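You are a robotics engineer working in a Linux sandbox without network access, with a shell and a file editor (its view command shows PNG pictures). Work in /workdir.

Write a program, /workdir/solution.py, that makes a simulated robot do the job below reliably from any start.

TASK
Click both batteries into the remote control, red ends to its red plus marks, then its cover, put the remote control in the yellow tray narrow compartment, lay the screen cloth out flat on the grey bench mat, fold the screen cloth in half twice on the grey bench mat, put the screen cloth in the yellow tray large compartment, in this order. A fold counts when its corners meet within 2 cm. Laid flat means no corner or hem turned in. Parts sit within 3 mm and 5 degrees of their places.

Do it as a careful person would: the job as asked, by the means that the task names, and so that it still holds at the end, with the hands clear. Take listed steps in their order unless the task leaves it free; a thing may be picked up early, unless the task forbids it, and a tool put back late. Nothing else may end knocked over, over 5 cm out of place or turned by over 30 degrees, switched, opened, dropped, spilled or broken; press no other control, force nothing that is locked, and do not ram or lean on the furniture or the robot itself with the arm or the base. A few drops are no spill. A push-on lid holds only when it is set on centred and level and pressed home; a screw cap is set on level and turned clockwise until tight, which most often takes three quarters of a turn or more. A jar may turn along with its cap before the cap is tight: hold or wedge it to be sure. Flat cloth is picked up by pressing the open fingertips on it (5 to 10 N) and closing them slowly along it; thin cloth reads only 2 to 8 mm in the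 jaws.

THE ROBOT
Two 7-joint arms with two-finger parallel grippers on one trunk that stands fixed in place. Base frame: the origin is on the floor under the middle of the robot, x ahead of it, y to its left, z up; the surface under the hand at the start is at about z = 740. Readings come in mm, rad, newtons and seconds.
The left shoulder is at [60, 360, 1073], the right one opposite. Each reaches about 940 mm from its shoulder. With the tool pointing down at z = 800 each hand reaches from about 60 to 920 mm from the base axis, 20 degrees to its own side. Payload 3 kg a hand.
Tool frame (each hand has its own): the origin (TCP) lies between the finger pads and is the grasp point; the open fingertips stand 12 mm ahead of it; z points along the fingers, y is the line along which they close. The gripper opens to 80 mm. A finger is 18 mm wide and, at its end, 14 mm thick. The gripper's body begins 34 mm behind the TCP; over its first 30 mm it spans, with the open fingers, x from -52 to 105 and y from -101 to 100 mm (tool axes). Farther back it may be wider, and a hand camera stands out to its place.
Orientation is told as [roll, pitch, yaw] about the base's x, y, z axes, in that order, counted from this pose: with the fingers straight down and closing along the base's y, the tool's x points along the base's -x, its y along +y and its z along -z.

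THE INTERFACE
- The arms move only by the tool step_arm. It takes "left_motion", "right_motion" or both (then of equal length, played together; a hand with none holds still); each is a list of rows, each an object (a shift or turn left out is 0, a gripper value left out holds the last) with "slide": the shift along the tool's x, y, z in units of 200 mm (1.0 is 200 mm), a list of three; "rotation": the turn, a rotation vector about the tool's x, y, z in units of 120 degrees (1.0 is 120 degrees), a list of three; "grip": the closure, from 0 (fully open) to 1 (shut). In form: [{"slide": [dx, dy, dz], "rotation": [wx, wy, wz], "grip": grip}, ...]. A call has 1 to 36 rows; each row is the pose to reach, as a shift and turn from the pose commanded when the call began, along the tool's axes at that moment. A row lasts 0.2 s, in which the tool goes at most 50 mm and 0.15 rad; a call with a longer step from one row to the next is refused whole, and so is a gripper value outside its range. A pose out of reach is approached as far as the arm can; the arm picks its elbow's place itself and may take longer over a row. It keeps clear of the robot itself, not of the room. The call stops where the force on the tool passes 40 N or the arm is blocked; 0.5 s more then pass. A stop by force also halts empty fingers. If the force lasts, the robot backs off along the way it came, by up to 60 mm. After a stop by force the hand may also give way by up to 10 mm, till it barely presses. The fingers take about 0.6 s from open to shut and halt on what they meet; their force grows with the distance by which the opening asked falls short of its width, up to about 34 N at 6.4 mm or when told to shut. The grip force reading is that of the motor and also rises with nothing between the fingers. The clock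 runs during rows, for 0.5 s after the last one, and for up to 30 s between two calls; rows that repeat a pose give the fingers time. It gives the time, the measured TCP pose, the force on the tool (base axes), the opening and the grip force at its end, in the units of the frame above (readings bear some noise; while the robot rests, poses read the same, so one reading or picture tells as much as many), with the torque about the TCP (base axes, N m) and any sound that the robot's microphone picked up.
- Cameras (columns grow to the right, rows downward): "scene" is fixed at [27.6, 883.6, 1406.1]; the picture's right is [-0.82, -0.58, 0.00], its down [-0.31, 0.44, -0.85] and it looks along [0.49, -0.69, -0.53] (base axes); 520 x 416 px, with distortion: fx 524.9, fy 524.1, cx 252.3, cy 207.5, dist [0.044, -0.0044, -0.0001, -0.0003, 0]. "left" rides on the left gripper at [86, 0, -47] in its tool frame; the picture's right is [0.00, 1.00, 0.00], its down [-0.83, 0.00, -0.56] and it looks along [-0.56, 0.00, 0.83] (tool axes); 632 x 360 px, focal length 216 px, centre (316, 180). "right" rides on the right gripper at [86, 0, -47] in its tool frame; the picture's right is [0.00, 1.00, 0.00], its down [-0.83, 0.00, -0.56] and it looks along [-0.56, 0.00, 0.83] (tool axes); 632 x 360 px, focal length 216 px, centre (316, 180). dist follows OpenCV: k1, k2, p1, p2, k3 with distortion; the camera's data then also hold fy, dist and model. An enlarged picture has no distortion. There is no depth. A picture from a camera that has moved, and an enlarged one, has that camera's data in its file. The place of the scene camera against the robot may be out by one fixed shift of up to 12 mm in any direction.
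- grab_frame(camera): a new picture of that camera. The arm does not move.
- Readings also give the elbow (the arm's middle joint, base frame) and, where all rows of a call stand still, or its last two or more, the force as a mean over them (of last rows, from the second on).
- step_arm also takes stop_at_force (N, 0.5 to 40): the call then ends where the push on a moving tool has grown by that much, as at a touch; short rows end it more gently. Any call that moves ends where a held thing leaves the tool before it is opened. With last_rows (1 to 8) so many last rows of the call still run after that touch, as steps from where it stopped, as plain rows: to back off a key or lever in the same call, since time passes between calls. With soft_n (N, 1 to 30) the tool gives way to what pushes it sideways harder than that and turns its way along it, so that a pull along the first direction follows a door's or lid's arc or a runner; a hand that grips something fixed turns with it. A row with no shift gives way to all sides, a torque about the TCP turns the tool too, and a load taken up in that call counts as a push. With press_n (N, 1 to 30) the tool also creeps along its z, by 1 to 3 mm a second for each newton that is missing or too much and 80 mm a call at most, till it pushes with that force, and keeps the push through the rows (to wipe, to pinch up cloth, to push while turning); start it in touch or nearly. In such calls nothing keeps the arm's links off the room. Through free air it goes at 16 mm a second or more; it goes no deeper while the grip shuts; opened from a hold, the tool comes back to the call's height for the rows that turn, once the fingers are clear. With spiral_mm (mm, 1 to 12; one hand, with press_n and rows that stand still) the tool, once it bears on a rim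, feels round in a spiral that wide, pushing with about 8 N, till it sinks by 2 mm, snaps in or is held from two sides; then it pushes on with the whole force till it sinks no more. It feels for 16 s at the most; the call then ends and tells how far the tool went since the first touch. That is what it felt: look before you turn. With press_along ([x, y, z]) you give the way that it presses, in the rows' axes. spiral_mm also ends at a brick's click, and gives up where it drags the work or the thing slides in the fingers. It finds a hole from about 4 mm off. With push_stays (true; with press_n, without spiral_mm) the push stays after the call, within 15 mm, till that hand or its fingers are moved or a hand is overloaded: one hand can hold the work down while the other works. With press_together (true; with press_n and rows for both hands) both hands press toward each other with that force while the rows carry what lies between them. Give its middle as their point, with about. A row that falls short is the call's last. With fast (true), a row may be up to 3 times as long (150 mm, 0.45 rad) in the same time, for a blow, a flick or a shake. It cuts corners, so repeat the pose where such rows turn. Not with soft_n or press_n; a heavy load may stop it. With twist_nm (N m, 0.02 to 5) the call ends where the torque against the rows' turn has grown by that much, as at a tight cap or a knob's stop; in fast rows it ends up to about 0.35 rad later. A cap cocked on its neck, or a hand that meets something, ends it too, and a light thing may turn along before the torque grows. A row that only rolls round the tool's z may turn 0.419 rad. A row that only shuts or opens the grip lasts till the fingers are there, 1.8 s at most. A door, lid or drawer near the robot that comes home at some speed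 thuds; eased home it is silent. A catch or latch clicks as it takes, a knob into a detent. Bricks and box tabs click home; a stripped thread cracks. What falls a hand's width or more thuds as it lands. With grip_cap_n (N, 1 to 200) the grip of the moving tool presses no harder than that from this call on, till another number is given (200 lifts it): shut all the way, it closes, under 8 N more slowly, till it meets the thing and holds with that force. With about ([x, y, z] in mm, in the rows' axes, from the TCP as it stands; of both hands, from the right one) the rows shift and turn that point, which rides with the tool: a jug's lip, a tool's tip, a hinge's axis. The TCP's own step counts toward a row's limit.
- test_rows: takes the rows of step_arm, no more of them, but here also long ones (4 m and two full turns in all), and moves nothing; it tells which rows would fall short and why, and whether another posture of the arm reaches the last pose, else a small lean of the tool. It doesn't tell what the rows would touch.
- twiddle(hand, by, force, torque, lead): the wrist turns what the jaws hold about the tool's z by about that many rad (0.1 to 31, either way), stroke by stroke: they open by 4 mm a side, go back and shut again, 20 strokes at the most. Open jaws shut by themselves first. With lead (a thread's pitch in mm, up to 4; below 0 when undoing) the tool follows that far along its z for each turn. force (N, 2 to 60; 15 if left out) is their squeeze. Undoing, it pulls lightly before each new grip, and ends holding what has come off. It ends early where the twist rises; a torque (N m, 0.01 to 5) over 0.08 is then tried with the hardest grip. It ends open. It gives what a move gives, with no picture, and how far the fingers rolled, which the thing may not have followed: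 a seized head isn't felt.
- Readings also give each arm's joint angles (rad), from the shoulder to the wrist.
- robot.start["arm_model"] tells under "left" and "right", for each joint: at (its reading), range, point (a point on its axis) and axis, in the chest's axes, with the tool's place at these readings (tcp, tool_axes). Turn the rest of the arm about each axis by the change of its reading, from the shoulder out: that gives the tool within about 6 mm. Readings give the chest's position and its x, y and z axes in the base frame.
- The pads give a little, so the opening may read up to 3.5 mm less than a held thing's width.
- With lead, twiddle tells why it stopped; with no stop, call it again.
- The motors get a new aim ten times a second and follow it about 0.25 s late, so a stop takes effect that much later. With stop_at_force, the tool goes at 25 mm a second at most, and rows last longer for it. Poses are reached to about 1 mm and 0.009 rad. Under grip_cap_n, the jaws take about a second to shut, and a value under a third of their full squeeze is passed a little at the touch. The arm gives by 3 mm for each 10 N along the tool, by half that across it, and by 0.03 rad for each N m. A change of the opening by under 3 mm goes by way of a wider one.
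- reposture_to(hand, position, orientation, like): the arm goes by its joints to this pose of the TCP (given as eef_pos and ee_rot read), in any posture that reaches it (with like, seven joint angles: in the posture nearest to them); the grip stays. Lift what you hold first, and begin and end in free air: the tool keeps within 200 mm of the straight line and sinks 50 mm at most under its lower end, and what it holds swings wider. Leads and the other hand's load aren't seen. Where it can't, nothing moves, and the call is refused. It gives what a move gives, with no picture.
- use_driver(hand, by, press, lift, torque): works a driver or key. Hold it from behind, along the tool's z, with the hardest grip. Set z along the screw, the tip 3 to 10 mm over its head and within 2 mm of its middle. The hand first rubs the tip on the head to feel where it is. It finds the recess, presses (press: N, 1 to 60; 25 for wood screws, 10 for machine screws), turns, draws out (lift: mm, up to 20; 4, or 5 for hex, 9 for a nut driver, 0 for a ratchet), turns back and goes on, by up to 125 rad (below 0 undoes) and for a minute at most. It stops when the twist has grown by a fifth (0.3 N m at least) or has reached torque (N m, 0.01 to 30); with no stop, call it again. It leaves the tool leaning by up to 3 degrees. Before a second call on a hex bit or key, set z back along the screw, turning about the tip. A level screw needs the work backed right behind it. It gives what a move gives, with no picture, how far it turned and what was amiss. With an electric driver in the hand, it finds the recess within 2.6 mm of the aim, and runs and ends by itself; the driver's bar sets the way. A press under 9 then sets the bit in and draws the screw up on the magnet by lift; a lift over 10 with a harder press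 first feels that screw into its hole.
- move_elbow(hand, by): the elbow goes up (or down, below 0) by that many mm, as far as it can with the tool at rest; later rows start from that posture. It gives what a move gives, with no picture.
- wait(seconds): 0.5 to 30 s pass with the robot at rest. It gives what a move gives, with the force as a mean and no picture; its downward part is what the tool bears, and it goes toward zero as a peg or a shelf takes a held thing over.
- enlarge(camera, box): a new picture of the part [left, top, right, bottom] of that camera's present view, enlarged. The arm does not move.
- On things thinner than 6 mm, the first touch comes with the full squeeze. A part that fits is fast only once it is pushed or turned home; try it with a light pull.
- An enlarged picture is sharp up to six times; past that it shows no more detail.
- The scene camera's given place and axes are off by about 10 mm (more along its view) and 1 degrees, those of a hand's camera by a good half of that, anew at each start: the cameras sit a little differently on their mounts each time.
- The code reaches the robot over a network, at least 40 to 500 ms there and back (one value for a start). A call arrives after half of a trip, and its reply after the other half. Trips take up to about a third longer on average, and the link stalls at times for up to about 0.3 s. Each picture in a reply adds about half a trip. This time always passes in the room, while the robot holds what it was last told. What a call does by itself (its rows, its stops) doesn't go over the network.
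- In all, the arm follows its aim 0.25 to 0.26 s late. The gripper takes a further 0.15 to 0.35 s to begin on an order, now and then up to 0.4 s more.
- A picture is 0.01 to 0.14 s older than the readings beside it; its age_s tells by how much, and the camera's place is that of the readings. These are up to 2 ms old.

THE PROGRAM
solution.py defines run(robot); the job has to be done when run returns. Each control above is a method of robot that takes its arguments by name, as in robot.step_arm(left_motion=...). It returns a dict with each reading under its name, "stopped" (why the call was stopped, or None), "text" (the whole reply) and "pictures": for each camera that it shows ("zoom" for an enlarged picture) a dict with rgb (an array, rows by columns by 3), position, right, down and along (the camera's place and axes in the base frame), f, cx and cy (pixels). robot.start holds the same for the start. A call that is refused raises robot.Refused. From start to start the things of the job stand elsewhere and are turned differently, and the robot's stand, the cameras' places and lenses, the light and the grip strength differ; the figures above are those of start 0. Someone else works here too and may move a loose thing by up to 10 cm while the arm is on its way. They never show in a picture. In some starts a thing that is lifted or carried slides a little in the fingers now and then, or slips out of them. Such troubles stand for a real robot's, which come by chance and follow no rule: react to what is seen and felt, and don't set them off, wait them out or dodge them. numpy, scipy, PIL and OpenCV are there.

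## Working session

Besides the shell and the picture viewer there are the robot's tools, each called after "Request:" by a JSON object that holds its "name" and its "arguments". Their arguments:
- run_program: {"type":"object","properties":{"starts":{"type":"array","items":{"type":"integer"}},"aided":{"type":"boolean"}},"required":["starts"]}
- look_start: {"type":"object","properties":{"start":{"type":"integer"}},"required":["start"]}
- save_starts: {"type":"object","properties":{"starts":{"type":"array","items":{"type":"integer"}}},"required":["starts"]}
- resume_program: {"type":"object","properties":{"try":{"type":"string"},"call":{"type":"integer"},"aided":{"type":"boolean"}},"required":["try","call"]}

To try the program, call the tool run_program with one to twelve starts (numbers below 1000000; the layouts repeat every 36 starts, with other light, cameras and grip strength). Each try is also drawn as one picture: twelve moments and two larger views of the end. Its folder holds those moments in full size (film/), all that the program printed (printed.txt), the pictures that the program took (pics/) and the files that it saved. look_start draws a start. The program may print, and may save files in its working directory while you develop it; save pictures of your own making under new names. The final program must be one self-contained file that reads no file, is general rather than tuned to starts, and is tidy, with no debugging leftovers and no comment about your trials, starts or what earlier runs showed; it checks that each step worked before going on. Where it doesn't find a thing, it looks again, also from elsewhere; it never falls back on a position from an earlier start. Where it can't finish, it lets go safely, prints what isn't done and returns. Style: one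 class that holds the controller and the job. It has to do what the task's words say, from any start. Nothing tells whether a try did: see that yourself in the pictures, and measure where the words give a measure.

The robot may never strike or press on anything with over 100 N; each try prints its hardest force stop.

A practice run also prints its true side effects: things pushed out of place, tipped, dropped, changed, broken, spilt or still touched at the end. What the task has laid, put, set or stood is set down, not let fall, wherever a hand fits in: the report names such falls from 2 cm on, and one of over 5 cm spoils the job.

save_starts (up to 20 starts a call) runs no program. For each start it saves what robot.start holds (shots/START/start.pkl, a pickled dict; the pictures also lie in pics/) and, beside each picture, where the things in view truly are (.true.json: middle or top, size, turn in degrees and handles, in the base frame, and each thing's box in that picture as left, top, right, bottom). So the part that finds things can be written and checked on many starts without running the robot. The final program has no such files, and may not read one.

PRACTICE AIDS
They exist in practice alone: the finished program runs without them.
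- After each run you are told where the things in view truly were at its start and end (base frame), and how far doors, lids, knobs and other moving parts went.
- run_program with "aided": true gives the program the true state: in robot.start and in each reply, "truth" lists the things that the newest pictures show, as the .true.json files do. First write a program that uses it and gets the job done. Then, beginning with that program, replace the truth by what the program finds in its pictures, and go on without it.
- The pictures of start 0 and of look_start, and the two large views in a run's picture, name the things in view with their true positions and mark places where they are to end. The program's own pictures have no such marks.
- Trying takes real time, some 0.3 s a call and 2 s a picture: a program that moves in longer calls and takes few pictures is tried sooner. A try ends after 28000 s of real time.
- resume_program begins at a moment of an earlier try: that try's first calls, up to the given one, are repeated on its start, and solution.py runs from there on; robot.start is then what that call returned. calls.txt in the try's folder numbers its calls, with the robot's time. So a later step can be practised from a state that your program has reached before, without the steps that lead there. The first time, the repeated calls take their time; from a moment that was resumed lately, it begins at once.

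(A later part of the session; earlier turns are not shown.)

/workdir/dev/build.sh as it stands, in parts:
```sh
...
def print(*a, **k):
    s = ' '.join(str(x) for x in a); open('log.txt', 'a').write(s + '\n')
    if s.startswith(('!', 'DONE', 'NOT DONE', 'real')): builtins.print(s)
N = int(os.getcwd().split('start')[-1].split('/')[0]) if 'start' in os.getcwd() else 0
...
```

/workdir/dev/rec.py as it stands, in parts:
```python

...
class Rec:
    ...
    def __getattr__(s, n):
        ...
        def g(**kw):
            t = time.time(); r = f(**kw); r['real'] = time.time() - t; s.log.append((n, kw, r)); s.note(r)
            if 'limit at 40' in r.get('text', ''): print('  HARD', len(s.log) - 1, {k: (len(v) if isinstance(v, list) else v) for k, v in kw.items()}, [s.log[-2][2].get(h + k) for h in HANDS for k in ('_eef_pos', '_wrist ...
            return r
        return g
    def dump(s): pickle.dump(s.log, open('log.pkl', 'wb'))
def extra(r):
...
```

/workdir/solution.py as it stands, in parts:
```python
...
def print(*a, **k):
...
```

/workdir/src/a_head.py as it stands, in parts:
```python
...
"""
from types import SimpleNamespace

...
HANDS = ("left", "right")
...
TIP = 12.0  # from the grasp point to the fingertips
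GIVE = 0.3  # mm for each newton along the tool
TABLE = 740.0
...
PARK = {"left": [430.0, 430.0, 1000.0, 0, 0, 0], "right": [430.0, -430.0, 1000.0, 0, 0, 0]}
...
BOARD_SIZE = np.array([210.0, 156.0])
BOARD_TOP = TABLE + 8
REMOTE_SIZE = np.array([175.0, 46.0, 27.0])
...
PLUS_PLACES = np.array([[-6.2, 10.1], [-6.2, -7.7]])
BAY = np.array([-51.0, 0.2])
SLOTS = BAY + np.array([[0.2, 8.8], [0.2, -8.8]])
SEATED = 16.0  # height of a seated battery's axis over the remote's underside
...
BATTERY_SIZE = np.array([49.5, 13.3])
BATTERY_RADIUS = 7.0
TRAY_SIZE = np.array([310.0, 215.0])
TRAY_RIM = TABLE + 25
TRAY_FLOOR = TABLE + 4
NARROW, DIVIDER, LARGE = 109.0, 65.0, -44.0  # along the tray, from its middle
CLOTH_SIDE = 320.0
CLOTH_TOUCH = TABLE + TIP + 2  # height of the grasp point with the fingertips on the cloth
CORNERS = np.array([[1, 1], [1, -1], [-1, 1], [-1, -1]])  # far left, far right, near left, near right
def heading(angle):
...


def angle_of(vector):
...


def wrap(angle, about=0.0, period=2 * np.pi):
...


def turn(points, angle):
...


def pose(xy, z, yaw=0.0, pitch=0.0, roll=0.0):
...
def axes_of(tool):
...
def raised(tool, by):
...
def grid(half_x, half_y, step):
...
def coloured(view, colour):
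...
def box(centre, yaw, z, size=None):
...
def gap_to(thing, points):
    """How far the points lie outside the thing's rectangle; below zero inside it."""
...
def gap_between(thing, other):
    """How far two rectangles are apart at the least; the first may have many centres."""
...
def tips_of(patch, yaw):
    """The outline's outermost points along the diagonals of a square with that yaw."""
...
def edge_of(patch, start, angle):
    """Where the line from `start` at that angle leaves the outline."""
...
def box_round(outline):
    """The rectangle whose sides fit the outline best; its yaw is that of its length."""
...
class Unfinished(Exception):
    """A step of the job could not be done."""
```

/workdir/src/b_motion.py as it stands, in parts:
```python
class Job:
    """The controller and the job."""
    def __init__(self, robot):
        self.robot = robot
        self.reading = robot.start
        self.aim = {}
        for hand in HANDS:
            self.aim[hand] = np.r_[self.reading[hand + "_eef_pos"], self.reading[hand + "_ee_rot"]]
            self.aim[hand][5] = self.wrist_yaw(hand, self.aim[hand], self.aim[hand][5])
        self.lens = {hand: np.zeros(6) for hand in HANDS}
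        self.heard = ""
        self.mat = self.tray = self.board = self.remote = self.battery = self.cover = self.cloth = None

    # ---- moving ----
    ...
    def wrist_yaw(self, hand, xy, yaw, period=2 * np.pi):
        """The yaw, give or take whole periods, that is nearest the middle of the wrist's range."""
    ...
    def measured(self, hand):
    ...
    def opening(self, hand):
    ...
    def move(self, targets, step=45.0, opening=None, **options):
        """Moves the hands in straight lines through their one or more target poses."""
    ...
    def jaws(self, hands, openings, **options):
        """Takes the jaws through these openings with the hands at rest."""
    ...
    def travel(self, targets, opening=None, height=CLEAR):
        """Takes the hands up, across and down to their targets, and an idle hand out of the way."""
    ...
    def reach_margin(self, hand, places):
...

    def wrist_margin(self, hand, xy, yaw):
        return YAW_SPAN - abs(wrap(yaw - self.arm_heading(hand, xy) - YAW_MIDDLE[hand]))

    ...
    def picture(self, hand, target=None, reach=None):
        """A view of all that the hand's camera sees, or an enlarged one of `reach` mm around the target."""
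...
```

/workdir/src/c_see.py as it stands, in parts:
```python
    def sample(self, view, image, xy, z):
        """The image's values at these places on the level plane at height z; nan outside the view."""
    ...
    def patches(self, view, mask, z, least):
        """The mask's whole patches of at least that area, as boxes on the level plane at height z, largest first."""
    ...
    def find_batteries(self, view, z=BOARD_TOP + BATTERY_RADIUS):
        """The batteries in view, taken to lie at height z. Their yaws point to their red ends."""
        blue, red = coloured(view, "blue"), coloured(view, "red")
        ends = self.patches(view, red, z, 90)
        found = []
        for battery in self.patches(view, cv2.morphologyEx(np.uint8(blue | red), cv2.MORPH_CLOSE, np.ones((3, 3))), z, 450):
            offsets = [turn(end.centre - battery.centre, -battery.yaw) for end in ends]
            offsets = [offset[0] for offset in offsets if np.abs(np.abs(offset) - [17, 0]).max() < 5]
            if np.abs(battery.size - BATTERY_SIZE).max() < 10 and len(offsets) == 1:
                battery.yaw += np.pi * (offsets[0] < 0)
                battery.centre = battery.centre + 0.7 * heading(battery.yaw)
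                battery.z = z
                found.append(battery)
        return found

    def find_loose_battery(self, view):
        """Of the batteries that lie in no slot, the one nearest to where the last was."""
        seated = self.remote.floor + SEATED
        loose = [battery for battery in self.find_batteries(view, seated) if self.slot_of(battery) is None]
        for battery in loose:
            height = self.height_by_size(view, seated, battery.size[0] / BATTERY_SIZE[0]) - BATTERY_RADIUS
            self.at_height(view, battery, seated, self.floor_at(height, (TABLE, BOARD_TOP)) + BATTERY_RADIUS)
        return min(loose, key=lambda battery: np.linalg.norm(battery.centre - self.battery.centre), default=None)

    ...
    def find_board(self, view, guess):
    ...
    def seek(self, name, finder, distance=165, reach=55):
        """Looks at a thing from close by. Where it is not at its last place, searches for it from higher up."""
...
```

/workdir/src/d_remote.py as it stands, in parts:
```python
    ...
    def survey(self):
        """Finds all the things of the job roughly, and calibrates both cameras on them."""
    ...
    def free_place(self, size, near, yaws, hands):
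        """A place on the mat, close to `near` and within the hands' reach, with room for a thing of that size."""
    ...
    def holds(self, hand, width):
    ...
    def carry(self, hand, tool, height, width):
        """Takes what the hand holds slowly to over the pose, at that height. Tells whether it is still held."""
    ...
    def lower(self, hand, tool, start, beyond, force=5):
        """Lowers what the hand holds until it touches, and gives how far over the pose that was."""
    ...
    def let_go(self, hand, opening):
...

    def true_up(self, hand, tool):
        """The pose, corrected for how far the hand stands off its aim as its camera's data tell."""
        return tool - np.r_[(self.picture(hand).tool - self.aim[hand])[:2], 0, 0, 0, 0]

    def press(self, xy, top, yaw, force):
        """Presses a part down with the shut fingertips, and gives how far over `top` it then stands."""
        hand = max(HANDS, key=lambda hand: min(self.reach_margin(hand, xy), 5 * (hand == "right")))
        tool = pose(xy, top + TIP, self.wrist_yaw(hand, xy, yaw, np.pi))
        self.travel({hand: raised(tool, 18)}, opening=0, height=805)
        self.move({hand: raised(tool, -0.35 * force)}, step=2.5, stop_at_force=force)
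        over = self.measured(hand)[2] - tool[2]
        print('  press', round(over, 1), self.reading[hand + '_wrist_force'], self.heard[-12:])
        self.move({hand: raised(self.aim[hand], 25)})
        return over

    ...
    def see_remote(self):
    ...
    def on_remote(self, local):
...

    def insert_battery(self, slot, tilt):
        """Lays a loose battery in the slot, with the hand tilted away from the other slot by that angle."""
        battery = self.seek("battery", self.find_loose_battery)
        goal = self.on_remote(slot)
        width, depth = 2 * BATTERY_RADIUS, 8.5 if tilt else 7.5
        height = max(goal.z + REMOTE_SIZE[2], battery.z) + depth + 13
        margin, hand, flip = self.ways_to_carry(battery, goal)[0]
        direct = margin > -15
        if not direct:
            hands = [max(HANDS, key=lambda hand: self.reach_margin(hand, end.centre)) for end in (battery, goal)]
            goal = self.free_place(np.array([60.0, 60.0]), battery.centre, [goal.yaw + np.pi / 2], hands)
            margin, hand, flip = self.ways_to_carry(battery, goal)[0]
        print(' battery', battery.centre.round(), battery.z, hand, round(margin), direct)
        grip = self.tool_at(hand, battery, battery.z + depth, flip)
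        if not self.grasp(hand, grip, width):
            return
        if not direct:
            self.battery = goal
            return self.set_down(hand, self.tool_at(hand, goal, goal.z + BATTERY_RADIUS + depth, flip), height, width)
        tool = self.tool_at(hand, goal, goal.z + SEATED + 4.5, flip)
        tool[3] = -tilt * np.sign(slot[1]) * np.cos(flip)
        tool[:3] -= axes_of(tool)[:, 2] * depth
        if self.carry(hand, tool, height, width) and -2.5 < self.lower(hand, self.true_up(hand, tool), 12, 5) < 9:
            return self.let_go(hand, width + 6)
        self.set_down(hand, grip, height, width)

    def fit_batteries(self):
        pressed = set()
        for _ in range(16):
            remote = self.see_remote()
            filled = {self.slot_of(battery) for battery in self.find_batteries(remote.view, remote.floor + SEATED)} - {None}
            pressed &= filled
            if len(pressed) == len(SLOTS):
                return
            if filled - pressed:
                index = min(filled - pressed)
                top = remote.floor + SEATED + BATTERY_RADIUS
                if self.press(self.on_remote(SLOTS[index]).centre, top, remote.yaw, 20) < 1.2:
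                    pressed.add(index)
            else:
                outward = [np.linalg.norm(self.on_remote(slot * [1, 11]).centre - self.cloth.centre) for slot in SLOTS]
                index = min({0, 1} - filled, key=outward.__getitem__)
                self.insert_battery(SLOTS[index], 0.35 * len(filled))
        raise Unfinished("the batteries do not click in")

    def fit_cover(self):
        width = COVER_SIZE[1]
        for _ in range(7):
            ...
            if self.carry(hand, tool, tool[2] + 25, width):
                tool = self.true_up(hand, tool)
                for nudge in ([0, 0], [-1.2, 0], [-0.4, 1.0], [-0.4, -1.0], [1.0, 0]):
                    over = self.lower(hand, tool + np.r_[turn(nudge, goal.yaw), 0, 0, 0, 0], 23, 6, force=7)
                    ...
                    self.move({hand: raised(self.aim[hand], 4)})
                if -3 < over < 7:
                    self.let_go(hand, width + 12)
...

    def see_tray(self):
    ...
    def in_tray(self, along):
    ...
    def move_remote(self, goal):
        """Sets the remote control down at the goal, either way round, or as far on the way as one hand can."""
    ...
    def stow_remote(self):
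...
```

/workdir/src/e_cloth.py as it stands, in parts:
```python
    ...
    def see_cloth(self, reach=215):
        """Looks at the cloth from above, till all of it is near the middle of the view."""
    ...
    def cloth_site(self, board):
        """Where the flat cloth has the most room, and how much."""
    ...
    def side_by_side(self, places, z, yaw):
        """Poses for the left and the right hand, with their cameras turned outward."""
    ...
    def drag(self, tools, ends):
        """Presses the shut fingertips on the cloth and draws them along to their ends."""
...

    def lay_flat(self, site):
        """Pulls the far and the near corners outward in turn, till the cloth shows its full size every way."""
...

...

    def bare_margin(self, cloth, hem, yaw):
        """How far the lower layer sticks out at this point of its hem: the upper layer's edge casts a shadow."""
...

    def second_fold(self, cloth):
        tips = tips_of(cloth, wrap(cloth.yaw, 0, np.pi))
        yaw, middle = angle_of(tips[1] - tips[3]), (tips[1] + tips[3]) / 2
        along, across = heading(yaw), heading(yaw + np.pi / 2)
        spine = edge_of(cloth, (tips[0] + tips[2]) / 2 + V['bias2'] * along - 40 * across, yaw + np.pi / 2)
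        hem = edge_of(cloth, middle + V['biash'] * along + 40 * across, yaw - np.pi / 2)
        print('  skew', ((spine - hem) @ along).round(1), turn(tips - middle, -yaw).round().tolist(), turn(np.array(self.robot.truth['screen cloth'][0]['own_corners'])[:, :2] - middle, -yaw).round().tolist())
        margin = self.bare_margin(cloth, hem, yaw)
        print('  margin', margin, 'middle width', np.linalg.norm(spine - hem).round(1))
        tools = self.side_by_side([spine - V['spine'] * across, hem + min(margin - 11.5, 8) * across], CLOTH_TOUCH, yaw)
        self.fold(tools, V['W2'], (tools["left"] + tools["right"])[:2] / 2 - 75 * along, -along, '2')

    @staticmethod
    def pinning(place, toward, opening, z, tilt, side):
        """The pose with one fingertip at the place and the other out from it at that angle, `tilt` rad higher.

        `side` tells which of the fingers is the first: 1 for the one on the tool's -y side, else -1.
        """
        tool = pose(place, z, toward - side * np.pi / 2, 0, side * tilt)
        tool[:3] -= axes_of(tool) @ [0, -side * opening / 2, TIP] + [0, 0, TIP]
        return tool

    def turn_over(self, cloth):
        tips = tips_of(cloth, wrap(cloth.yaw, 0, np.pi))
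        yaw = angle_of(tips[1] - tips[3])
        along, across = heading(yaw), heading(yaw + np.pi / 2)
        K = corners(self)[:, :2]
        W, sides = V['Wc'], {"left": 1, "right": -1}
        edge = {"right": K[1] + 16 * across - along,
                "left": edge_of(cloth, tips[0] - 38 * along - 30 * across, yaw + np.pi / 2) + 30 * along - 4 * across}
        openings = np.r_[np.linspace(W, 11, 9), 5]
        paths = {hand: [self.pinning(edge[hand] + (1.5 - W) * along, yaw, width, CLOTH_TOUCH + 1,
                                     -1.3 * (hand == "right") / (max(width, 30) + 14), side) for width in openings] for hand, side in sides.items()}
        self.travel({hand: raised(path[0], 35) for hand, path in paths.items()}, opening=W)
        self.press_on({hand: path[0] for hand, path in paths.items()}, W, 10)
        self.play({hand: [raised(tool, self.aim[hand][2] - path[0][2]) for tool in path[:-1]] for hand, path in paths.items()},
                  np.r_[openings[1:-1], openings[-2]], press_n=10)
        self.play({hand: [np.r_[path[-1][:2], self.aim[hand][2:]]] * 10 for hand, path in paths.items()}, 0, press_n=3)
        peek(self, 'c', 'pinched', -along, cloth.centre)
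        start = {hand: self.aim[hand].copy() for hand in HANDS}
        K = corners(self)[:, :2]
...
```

View /workdir/v/a.png

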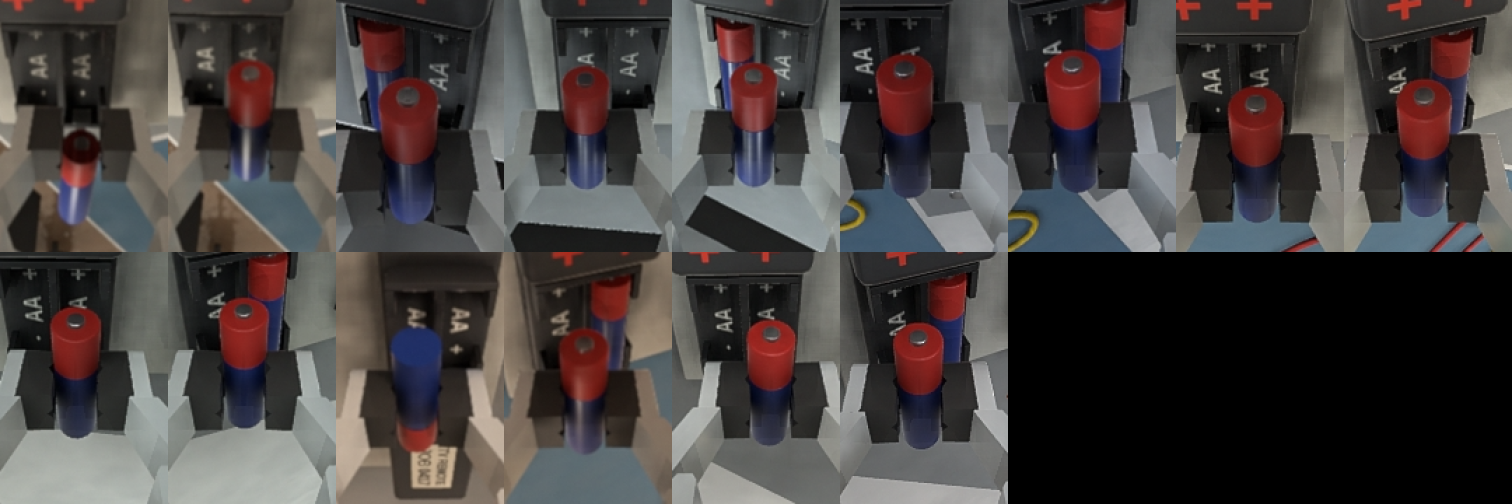

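```bash
cd /workdir; cp -r src src_057; python3 - <<'E'
import re
def sub(f, a, b, n=1):
    s=open(f).read(); assert a in s, (f,a); open(f,'w').write(s.replace(a,b) if n==0 else s.replace(a,b,n))
def drop(f, pat):
    L=open(f).read().split('\n'); open(f,'w').write('\n'.join(l for l in L if not re.search(pat,l)))
A,B,C,D='src/a_head.py','src/b_motion.py','src/c_see.py','src/d_remote.py'
drop(A,r'self\.heard'); drop(B,r'self\.heard|self\.debug'); drop(C,r'print\(|\.dbg'); drop(D,r'print\(')
sub(A,'BAY = np.array([-51.0, 0.2])\nSLOTS = BAY + np.array([[0.2, 8.8], [0.2, -8.8]])','BAY = np.array([-51.2, 0.2])\nSLOTS = BAY + np.array([[0.4, 8.8], [0.4, -8.8]])')
sub(A,'BATTERY_RADIUS = 7.0\n','BATTERY_RADIUS = 7.0\nRED_FROM = 8.3  # from a battery\'s middle to where its red end begins\n')
sub(A,'CLOTH_TOUCH =','CLOTH_ROOM = 12.0  # wanted all round the flat cloth\nCLOTH_TOUCH =')
sub(A,'self.mat = self.tray = self.board = self.remote = self.battery = self.cover = self.cloth = None','self.mat = self.tray = self.board = self.remote = self.battery = self.cover = self.cloth = None\n        self.board_home = None')
sub(B,'''    def wrist_margin(self, hand, xy, yaw):''','''    def hand_to_touch(self, places):
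        return max(HANDS, key=lambda hand: min(self.reach_margin(hand, places), 5 * (hand == "right")))

    def wrist_margin(self, hand, xy, yaw):''')
# batteries: pair each blue body with the red end in line with it
s=open(C).read(); a=s.index('        blue, red = coloured(view, "blue")'); b=s.index('    def find_loose_battery')
s=s[:a]+'''        blue, red = (cv2.morphologyEx(np.uint8(coloured(view, colour)), cv2.MORPH_CLOSE, np.ones((3, 3)))
                     for colour in ("blue", "red"))
        found = []
        for body, end in product(self.patches(view, blue, z, 280), self.patches(view, red, z, 90)):
            offset = turn(end.centre - body.centre, -body.yaw)
            if (np.abs(np.abs(offset) - [BATTERY_SIZE[0] / 2, 0]) < [6, 4]).all():
                battery = box_round(np.r_[body.outline, end.outline])
                battery.yaw, battery.z = wrap(battery.yaw, angle_of(end.centre - body.centre), np.pi), z
                battery.centre = battery.centre + 0.7 * heading(battery.yaw)
                if np.abs(battery.size - BATTERY_SIZE).max() < 10:
                    found.append(battery)
        return found

'''+s[b:]; open(C,'w').write(s)
sub(A,'from types import','from itertools import product\nfrom types import')
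sub(D,'hand = max(HANDS, key=lambda hand: min(self.reach_margin(hand, xy), 5 * (hand == "right")))','hand = self.hand_to_touch(xy)')
sub(D,'''    def true_up(self, hand, tool):
        """The pose, corrected for how far the hand stands off its aim as its camera's data tell."""
        return tool - np.r_[(self.picture(hand).tool - self.aim[hand])[:2], 0, 0, 0, 0]
''','''    def true_up(self, view, tool):
        """The pose, corrected for how far the hand stands off its aim as its camera's data tell."""
        return tool - np.r_[(view.tool - self.aim[view.hand])[:2], 0, 0, 0, 0]
''')
sub(D,'''    def insert_battery(self, slot, tilt):''','''    def sits_well(self, view, depth, flip):
        """Whether the red end of the held battery still begins where it should between the fingers."""
        spots = [[-np.cos(flip) * (RED_FROM + shift), aside, depth - BATTERY_RADIUS]
                 for shift in (6, -6) for aside in (-3, 0, 3)]
        reds = [self.sample(view, coloured(view, "red"), [spot[:2]], spot[2])[0]
                for spot in view.tool[:3] + spots @ axes_of(view.tool).T]
        return max(reds[:3]) > 0.5 > max(reds[3:])

    def insert_battery(self, slot, tilt):''')
sub(D,'''        if self.carry(hand, tool, height, width) and -2.5 < self.lower(hand, self.true_up(hand, tool), 12, 5) < 9:
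            return self.let_go(hand, width + 6)
''','''        if self.carry(hand, tool, height, width):
            view = self.picture(hand)
            if self.sits_well(view, depth, flip) and -2.5 < self.lower(hand, self.true_up(view, tool), 12, 5) < 9:
                return self.let_go(hand, width + 6)
''')
s=open(D).read(); a=s.index('                tool = self.true_up(hand, tool)\n'); b=s.index('                if -3 < over < 7:')
s=s[:a]+'''                over = self.lower(hand, self.true_up(self.picture(hand), tool), 23, 6, force=6)
                for width_of_search in (3, 3, 5):
                    if 7 < over < 21 and self.holds(hand, width):
                        self.jaws([hand], [0, 0], press_n=10, spiral_mm=width_of_search)
                        over = self.measured(hand)[2] - tool[2]
'''+s[b:]
s=s.replace('''    def fit_batteries(self):
        pressed = set()
''','''    def uncover_bay(self):
        """Takes the remote control to a free place if the cloth lies over its bay or in the fingers' way."""
        remote = self.see_remote()
        around = self.on_remote(BAY).centre + turn(grid(25, 30, 2), remote.yaw)
        if np.nanmean(self.sample(remote.view, coloured(remote.view, "orange"), around, remote.z - 8)) > 0.1:
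            yaws = remote.yaw + np.arange(4) * np.pi / 4
            self.move_remote(self.free_place(REMOTE_SIZE[:2] + [10, 50], remote.centre, yaws, ["right"]))

    def fit_batteries(self):
        self.uncover_bay()
        pressed = set()
''')
s=s.rstrip('\n')+'''

    # ---- the board ----

    def see_board(self):
        return self.seek("board", lambda view: self.find_board(view, self.board), distance=330, reach=140)

    @staticmethod
    def pusher(board, way, distance):
        """Where the fingers begin and end a push of the board at that angle."""
        back = np.abs(heading(way - board.yaw)) @ board.size / 2 + 9
        return board.centre + np.outer([-back - 12, distance - back], heading(way))

    def push_board(self, way, distance):
        """Slides the board along, with the open fingers behind one of its edges."""
        places = self.pusher(self.board, way, distance)
        hand = self.hand_to_touch(places)
        start, end = (pose(place, TABLE + TIP + 3, self.wrist_yaw(hand, places[0], way, np.pi)) for place in places)
        self.travel({hand: raised(start, 40)}, opening=70)
        self.move({hand: start}, step=10, stop_at_force=8)
        self.move({hand: end}, step=8, stop_at_force=20)
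        self.board = box(self.board.centre + distance * heading(way), self.board.yaw, BOARD_TOP, BOARD_SIZE)
        self.move({hand: self.aim[hand] + np.r_[-8 * heading(way), 20, 0, 0, 0]}, step=10)

    def make_room(self):
        """Slides the empty board aside if the flat cloth needs its place. Gives the cloth's site."""
        def merit(push):
            way, distance = push
            moved = box(board.centre + distance * heading(way), board.yaw, BOARD_TOP, BOARD_SIZE)
            there, back = self.pusher(board, way, distance), self.pusher(moved, way + np.pi, distance)
            margins = [self.reach_margin(self.hand_to_touch(places), places) for places in (there, back)]
            margins += [35 - gap_to(self.mat, back[0]), -50 - gap_to(self.mat, moved.centre)]
            return min(self.cloth_site(moved)[0], CLOTH_ROOM) + 0.3 * min(*margins, 0) - 0.04 * distance

        for attempt in range(3):
            board = self.see_board()
            room, site = self.cloth_site(board)
            if room > CLOTH_ROOM - 4 - 3 * attempt or attempt == 2:
                return site
            self.board_home = self.board_home or board
            away = angle_of(board.centre - site.centre)
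            ways = [wrap(board.yaw + quarter, away, np.pi) for quarter in (0, np.pi / 2)]
            self.push_board(*max(product(ways, range(15, 180, 10)), key=merit))

    def restore_board(self):
        home = self.board_home
        for attempt in range(5 if home else 0):
            offset = home.centre - self.see_board().centre
            if np.linalg.norm(offset) < 12 + 5 * attempt:
                return
            way = wrap(home.yaw, angle_of(offset), np.pi / 2)
            self.push_board(way, offset @ heading(way))
        if home:
            raise Unfinished("the board does not slide back")
'''
open(D,'w').write(s)
s=open('src/e_cloth.py').read()
head=s[:s.index('    def lay_flat')]
bare=s[s.index('    def bare_margin'):s.index('    def second_fold')]
bare='\n'.join(l for l in bare.split('\n') if 'print(' not in l)
open('src/e_cloth.py','w').write(head+'''    def is_flat(self, cloth, yaw):
        """Whether the cloth lies free and shows its full size every way."""
        spans = [np.linalg.norm(edge_of(cloth, start, way) - edge_of(cloth, start, way + np.pi))
                 for way in (yaw, yaw + np.pi / 2)
                 for start in cloth.centre + np.outer(np.linspace(-0.35, 0.35, 7) * cloth.size[1], heading(way + np.pi / 2))]
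        return (cloth.area > 0.93 * CLOTH_SIDE ** 2 and min(spans) > CLOTH_SIDE - 20
                and min(gap_between(cloth, thing) for thing in (self.tray, self.board)) > -2)

    def lay_flat(self, site):
        """Pulls the far and then the near corners outward, till the cloth is flat."""
        for pull in range(9):
            cloth = self.see_cloth()
            tips = tips_of(cloth, site.yaw)
            yaw = angle_of(tips[:2].sum(0) - tips[2:].sum(0))
            if pull % 2 == 0 and self.is_flat(cloth, yaw):
                return cloth
            tips = tips_of(cloth, yaw)
            edge, beyond = (slice(2, 4), 0) if pull % 2 else (slice(0, 2), 10)
            inward = (tips.mean(0) - tips) / np.linalg.norm(tips.mean(0) - tips, axis=1, keepdims=True)
            ends = site.centre + turn(CORNERS * (CLOTH_SIDE / 2 - 15) + [beyond, 0], site.yaw)
            self.drag(self.side_by_side((tips + 28 * inward)[edge], CLOTH_TOUCH, site.yaw), dict(zip(HANDS, ends[edge])))
            self.cloth = site
        raise Unfinished("the cloth does not lie flat")

    def press_on(self, tools, opening, force):
        """Presses the open fingertips on the cloth."""
        self.move({hand: raised(tool, 25) for hand, tool in tools.items()})
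        self.move({hand: [raised(tool, height) for height in (25, 15, 3)] for hand, tool in tools.items()},
                  step=12, opening=opening)
        self.jaws(list(tools), [opening] * 4, press_n=force, grip_cap_n=30)

    def shut(self, hands, **options):
        """Shuts the nearly closed jaws on the cloth between them, and gives the hands that have got none."""
        weak = hands
        for attempt in range(3):
            if attempt:
                self.jaws(weak, [max(map(self.opening, weak)) + 7], **options)
            self.jaws(weak, [0] * 6, **options)
            weak = [hand for hand in hands if self.reading[hand + "_grip_force"] < 15 and self.opening(hand) > 1.2]
            if not weak:
                break
        return [hand for hand in hands if self.opening(hand) <= 1.2]

    def pinch(self, tools, force):
        """Gathers a pleat in each hand; a hand that gets none tries again, wider and harder. Tells whether all hold."""
        self.travel({hand: raised(tool, 35) for hand, tool in tools.items()}, opening=50)
        for more in (0, 4, 8):
            width = 50 + 2 * more
            self.press_on(tools, width, force + more)
            self.jaws(list(tools), np.arange(width - 8, 8, -8), press_n=force + more)
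            tools = {hand: tools[hand] for hand in self.shut(list(tools), press_n=force + more)}
            if not tools:
                return True
        return False

    def fold(self, tools, force, way):
        """Lifts the cloth by two points of its fold line, and lays it down doubled with that line leading along `way`."""
        def pair(ahead, z):
            return {hand: pose(tool[:2] + ahead * way, z, tool[5]) for hand, tool in tools.items()}

        held = self.pinch(tools, force)
        if held:
            self.move(pair(0, 785), step=15)
            for ahead, z, step in ((0, 840, 30), (-100, 930, 30), (-100, 900, 30), (-40, 865, 20), (75, 762, 20)):
                self.move(pair(ahead, z), step=step)
        self.jaws(list(tools), [40, 40])
        self.move({hand: raised(self.aim[hand], 80) for hand in tools})
        return held

    def first_fold(self, cloth):
        """Folds the flat cloth into a strip that runs away from the robot, with its hems on the right."""
        tips = tips_of(cloth, wrap(cloth.yaw, 0, np.pi / 2))
        far, near = tips[:2].mean(0), tips[2:].mean(0)
        yaw, middle = angle_of(far - near), (far + near) / 2
        tools = {hand: pose(middle + side * (CLOTH_SIDE / 2 - 18) * heading(yaw), CLOTH_TOUCH, yaw)
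                 for hand, side in zip(HANDS, (1, -1))}
        return self.fold(tools, 10, heading(yaw + np.pi / 2))

'''+bare+'''    def second_fold(self, cloth):
        """Folds the strip into a square. The right hand takes the lower layer alone, which carries the upper one."""
        tips = tips_of(cloth, wrap(cloth.yaw, 0, np.pi))
        yaw = angle_of(tips[1] - tips[3])
        along, across = heading(yaw), heading(yaw + np.pi / 2)
        spine = edge_of(cloth, (tips[0] + tips[2]) / 2 + 6 * along - 40 * across, yaw + np.pi / 2)
        hem = edge_of(cloth, (tips[1] + tips[3]) / 2 + 4.5 * along + 40 * across, yaw - np.pi / 2)
        inset = min(self.bare_margin(cloth, hem, yaw) - 11.5, 8)
        return self.fold(self.side_by_side([spine - 2 * across, hem + inset * across], CLOTH_TOUCH, yaw), 8, -along)

    def straddle(self, cloth, lead):
        """Stands the open left fingers just over the mat, either side of the corner that lies at that angle.

        Gives how far they are from its tip.
        """
        out, aside = turn(cloth.outline - cloth.centre, -lead).T
        depth = next(depth for depth in range(40, 0, -1) if np.ptp(aside[out > out.max() - depth]) < 71)
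        span = aside[out > out.max() - depth]
        place = cloth.centre + turn([out.max() - depth + 9, (span.min() + span.max()) / 2], lead)
        tool = pose(place, TABLE + TIP, self.wrist_yaw("left", place, lead, np.pi))
        self.travel({"left": raised(tool, 35)}, opening=78)
        self.press_on({"left": tool}, 78, 2)
        self.move({"left": raised(self.aim["left"], GIVE * self.reading["left_wrist_force"][2] + V['hover'])})
        return depth - 9

    def square_up(self, cloth, lead):
        """Pats the four loose corners together from both sides."""
        self.straddle(cloth, lead)
        self.jaws(["left"], [*range(70, 20, -8), 16, 16])
        self.jaws(["left"], [40, 60, 78])
        self.move({"left": raised(self.aim["left"], 50)})

    def carry_cloth(self, cloth, lead):
        """Clamps the four loose corners together, and lays the cloth along a diagonal of the large compartment."""
        def merit(end):
            places = goal.centre + np.outer([20, 95], heading(end))
            wrist = min(self.wrist_margin(hand, place, grip[5] + end - lead) for place in places)
            return min(self.reach_margin(hand, places), 200 * wrist - 20, 40) - abs(wrap(end - lead))

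        hand, goal = "left", self.in_tray(LARGE)
        depth = self.straddle(cloth, lead)
        self.jaws([hand], np.arange(70, 8, -8))
        if not self.shut([hand]):
            grip = self.aim[hand].copy()
            end = max(goal.yaw + np.pi / 4 + np.arange(4) * np.pi / 2, key=merit)
            yaw = self.wrist_yaw(hand, goal.centre, grip[5] + end - lead)
            rest = goal.centre + (113 - depth) * heading(end)
            self.move({hand: [pose(grip[:2] - back * heading(lead), z, grip[5]) for back, z in ((0, 780), (50, 880), (70, 935))]},
                      step=20)
            self.move({hand: [pose(rest - back * heading(end), z, yaw) for back, z in ((70, 935), (70, 870), (0, 763))]}, step=18)
            self.cloth = goal
        self.jaws([hand], [16, 28, 40, 44])
        self.let_go(hand, 44)

    def fold_cloth(self):
        site = self.make_room()
        self.first_fold(self.lay_flat(site))
        strip = self.see_cloth()
        self.second_fold(strip)
        self.lead = wrap(strip.yaw, 0, np.pi) - np.pi / 4
        cloth = self.see_cloth(140)
        self.square_up(cloth, wrap(cloth.yaw + np.pi / 4, self.lead, np.pi / 2))

    def stow_cloth(self):
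        self.see_tray()
        cloth = self.see_cloth(140)
        self.carry_cloth(cloth, wrap(cloth.yaw + np.pi / 4, self.lead, np.pi / 2))
        self.see_cloth(140)
''')
open('src/f_job.py','w').write('''
    # ---- the job ----

    def withdraw(self):
        """Sets down whatever a hand still holds, and takes both hands clear."""
        for hand in HANDS:
            if self.reading[hand + "_grip_force"] > 10 and self.opening(hand) > 1.2:
                self.move({hand: np.r_[self.aim[hand][:2], CLOTH_TOUCH + 6, self.aim[hand][3:]]}, step=5, stop_at_force=5)
                self.let_go(hand, min(self.opening(hand) + 14, 80))
        self.travel({hand: np.array(PARK[hand]) for hand in HANDS}, opening=80)

    def work(self):
        steps = [(self.survey, "finding the things"),
                 (self.fit_batteries, "clicking in the batteries"),
                 (self.fit_cover, "clicking on the cover"),
                 (self.stow_remote, "putting the remote control in the tray"),
                 (self.fold_cloth, "laying out and folding the cloth"),
                 (self.stow_cloth, "putting the cloth in the tray"),
                 (self.restore_board, "leaving the board at its place")]
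        try:
            while steps:
                steps[0][0]()
                steps.pop(0)
            print("The job is done.")
        except (Unfinished, self.robot.Refused) as trouble:
            print(f"Stopped: {trouble}. Not done: {'; '.join(name for _, name in steps)}.")
        self.withdraw()


def run(robot):
    Job(robot).work()
''')
E
cat > dev/tr.py <<'E'
# tracer: wraps Job methods; everything goes to log.txt
def corners(j): return np.array(j.robot.truth['screen cloth'][0]['own_corners'])
fmt = lambda L: ' '.join('(%d %d)' % tuple(d) for d in np.round(L))
views = {}
def short(x):
    if isinstance(x, SimpleNamespace): return '<%s %.0f>' % (x.centre.round().astype(int).tolist(), np.degrees(x.yaw)) if hasattr(x, 'yaw') else '<v>'
    if isinstance(x, (tuple, list)): return ' '.join(map(short, x))
    return str(np.round(x, 1)) if isinstance(x, (float, np.ndarray)) else str(x)
def trace(name, before=None, after=None):
    f = getattr(Job, name)
    def g(j, *a, **k):
        n = len(j.robot.log)
        if before: before(j, *a, **k)
        r = f(j, *a, **k)
        if after:
            heard = ''.join(l[2].get('text', '').partition('heard:')[2].partition('\n')[0] for l in j.robot.log[n:])
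            s = after(j, r, *a, **k)
            if s is not None: print(' ', name, s, heard)
        return r
    setattr(Job, name, g)
def mark(name): trace(name, before=lambda j, *a: print('#%d %s t%.0f r%.0f' % (len(j.robot.log) - 1, name, j.reading['time_s'], time.time() - T0)))
def gaps(j, tag):
    if not j.robot.truth: views[tag] = (j.cloth, None, j.lens); return print(' ', tag, j.cloth.size.round())
    K = corners(j)[:, :2]; yaw = wrap(j.cloth.yaw, 0, np.pi / 2)
    if tag == 'strip': L = turn(K - K[0], -yaw); print('!', tag, fmt([L[3], L[2] - L[1]]), j.cloth.size.round())
    elif tag != 'flat':
        yaw = wrap(j.cloth.yaw + np.pi / 4, angle_of(K.mean(0) - j.cloth.centre), np.pi / 2)
        print('!', tag, fmt(turn(K[[0, 3, 2, 1]] - K.mean(0), -yaw)), 'max', round(max(np.linalg.norm(a - b) for a in K for b in K)), j.cloth.size.round())
    views[tag] = (j.cloth, K, j.lens); pickle.dump(views, open('views.pkl', 'wb'))
T0 = time.time()
for n in ('fit_batteries', 'fit_cover', 'stow_remote', 'make_room', 'lay_flat', 'first_fold', 'second_fold', 'square_up', 'carry_cloth', 'restore_board', 'withdraw'): mark(n)
trace('fit_lens', after=lambda j, r, v: None if r is not None else 'FAILED')
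trace('grasp', after=lambda j, r, h, t, w: '%s %s %s%s' % (h[0], t[:2].round(), j.opening(h), '' if r else ' FAILED'))
trace('carry', after=lambda j, r, h, *a: None if r else 'FAILED %s %s' % (j.opening(h), extra(j.reading)[-1:]))
trace('sits_well', after=lambda j, r, *a: None if r else 'NO')
trace('lower', after=lambda j, r, *a, **k: short(r))
trace('press', after=lambda j, r, *a: short(r))
trace('jaws', after=lambda j, r, hs, o, **k: None if 'spiral_mm' not in k else 'spiral z%.1f %s' % (j.measured(hs[0])[2], extra(j.reading)[-2:]))
trace('push_board', after=lambda j, r, w, d: '%.0f %.0f' % (np.degrees(w), d))
trace('see_board', after=lambda j, r: short(r) + ' %.2f room %.0f' % (r.score, j.cloth_site(r)[0]))
trace('is_flat', after=lambda j, r, c, y: '%s %.3f %s' % (r, c.area / CLOTH_SIDE ** 2, j.robot.truth['screen cloth'][0]['lies_open'] if j.robot.truth else ''))
trace('shut', after=lambda j, r, hs, **k: ' '.join('%s/%.0f' % (j.opening(h), j.reading[h + '_grip_force']) for h in hs))
trace('bare_margin', after=lambda j, r, *a: short(r))
trace('straddle', after=lambda j, r, *a: '%d z%.1f F%.1f' % (r, j.measured('left')[2], j.reading['left_wrist_force'][2]))
trace('first_fold', before=lambda j, *a: gaps(j, 'flat'))
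trace('second_fold', before=lambda j, *a: gaps(j, 'strip'))
trace('square_up', before=lambda j, *a: gaps(j, 'quarter'))
trace('carry_cloth', before=lambda j, *a: gaps(j, 'squared'))
trace('stow_cloth', after=lambda j, r: gaps(j, 'tray') or '%s %d' % (turn(j.cloth.centre - j.in_tray(LARGE).centre, -j.tray.yaw).round(), np.degrees(wrap(j.cloth.yaw - j.tray.yaw, 0, np.pi / 2))))
def run(robot): Job(Rec(robot)).work()
E
sed -i "s/s.startswith(('!', 'DONE', 'NOT DONE', 'real'))/s.startswith(('! tray', '! squared', 'DONE', 'NOT DONE', 'real', 'The job', 'Stopped'))/" dev/build.sh
python3 - <<'E'
s=open('/workdir/dev/rec.py').read()
a=s.index("            if 'limit at 40'"); b=s.index("            return r\n")
s=s[:a]+"""            if 'limit at 40' in r.get('text', ''): print('  HARD', len(s.log) - 1, {k: (len(v) if isinstance(v, list) else v) for k, v in kw.items()}, extra(r)[-1][:34])
            for w in ('out of reach', 'other arm', 'left the', 'blocked'):
                if w in r.get('text', ''): print('  NOTE', len(s.log) - 1, [l[:130] for l in r['text'].split('\\n') if w in l][0])
"""+s[b:]
open('/workdir/dev/rec.py','w').write(s)
E
cat > dev/t7.py <<'E'
V = dict(hover=0.3)
OFF = np.array([[0, 0], [1.5, 0], [-1.5, 0], [0, 1.5], [2.0, -1.5], [-1.2, -1.2]][N // 36 % 6], float)
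_tu = Job.true_up
Job.true_up = lambda j, v, t: _tu(j, v, t) + np.r_[turn(OFF, j.remote.yaw), 0, 0, 0, 0]
def run(robot):
    j = Job(Rec(robot))
    try:
        j.survey(); j.uncover_bay(); j.fit_cover(); j.stow_remote(); j.make_room(); j.see_cloth(); j.restore_board(); print('DONE')
    except Unfinished as e: print('NOT DONE', e)
    j.withdraw()
E
dev/build.sh tr t7
```

```text
Traceback (most recent call last):
  File "<stdin>", line 11, in <module>
  File "<stdin>", line 3, in sub
AssertionError: ('src/a_head.py', 'self.mat = self.tray = self.board = self.remote = self.battery = self.cover = self.cloth = None')
```

```bash
cd /workdir; d=$(ls -dt /tmp/bash_jobs.$UID/* | head -3); for x in $d; do ls -la $x; done; grep -n "self.mat = self.tray" src/*.py; grep -rl "uncover_bay" /tmp 2>/dev/null | head
```

```text
total 16
drwx------ 2 agent agent 4096 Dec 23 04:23 .
drwx------ 3 agent agent 4096 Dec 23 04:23 ..
-rw-r--r-- 1 agent agent    6 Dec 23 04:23 pid
-rw-r--r-- 1 agent agent    0 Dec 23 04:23 stderr
-rw-r--r-- 1 agent agent    0 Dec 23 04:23 stdout
-rw-r--r-- 1 agent agent  313 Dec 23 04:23 waiter
src/b_motion.py:12:        self.mat = self.tray = self.board = self.remote = self.battery = self.cover = self.cloth = None
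```

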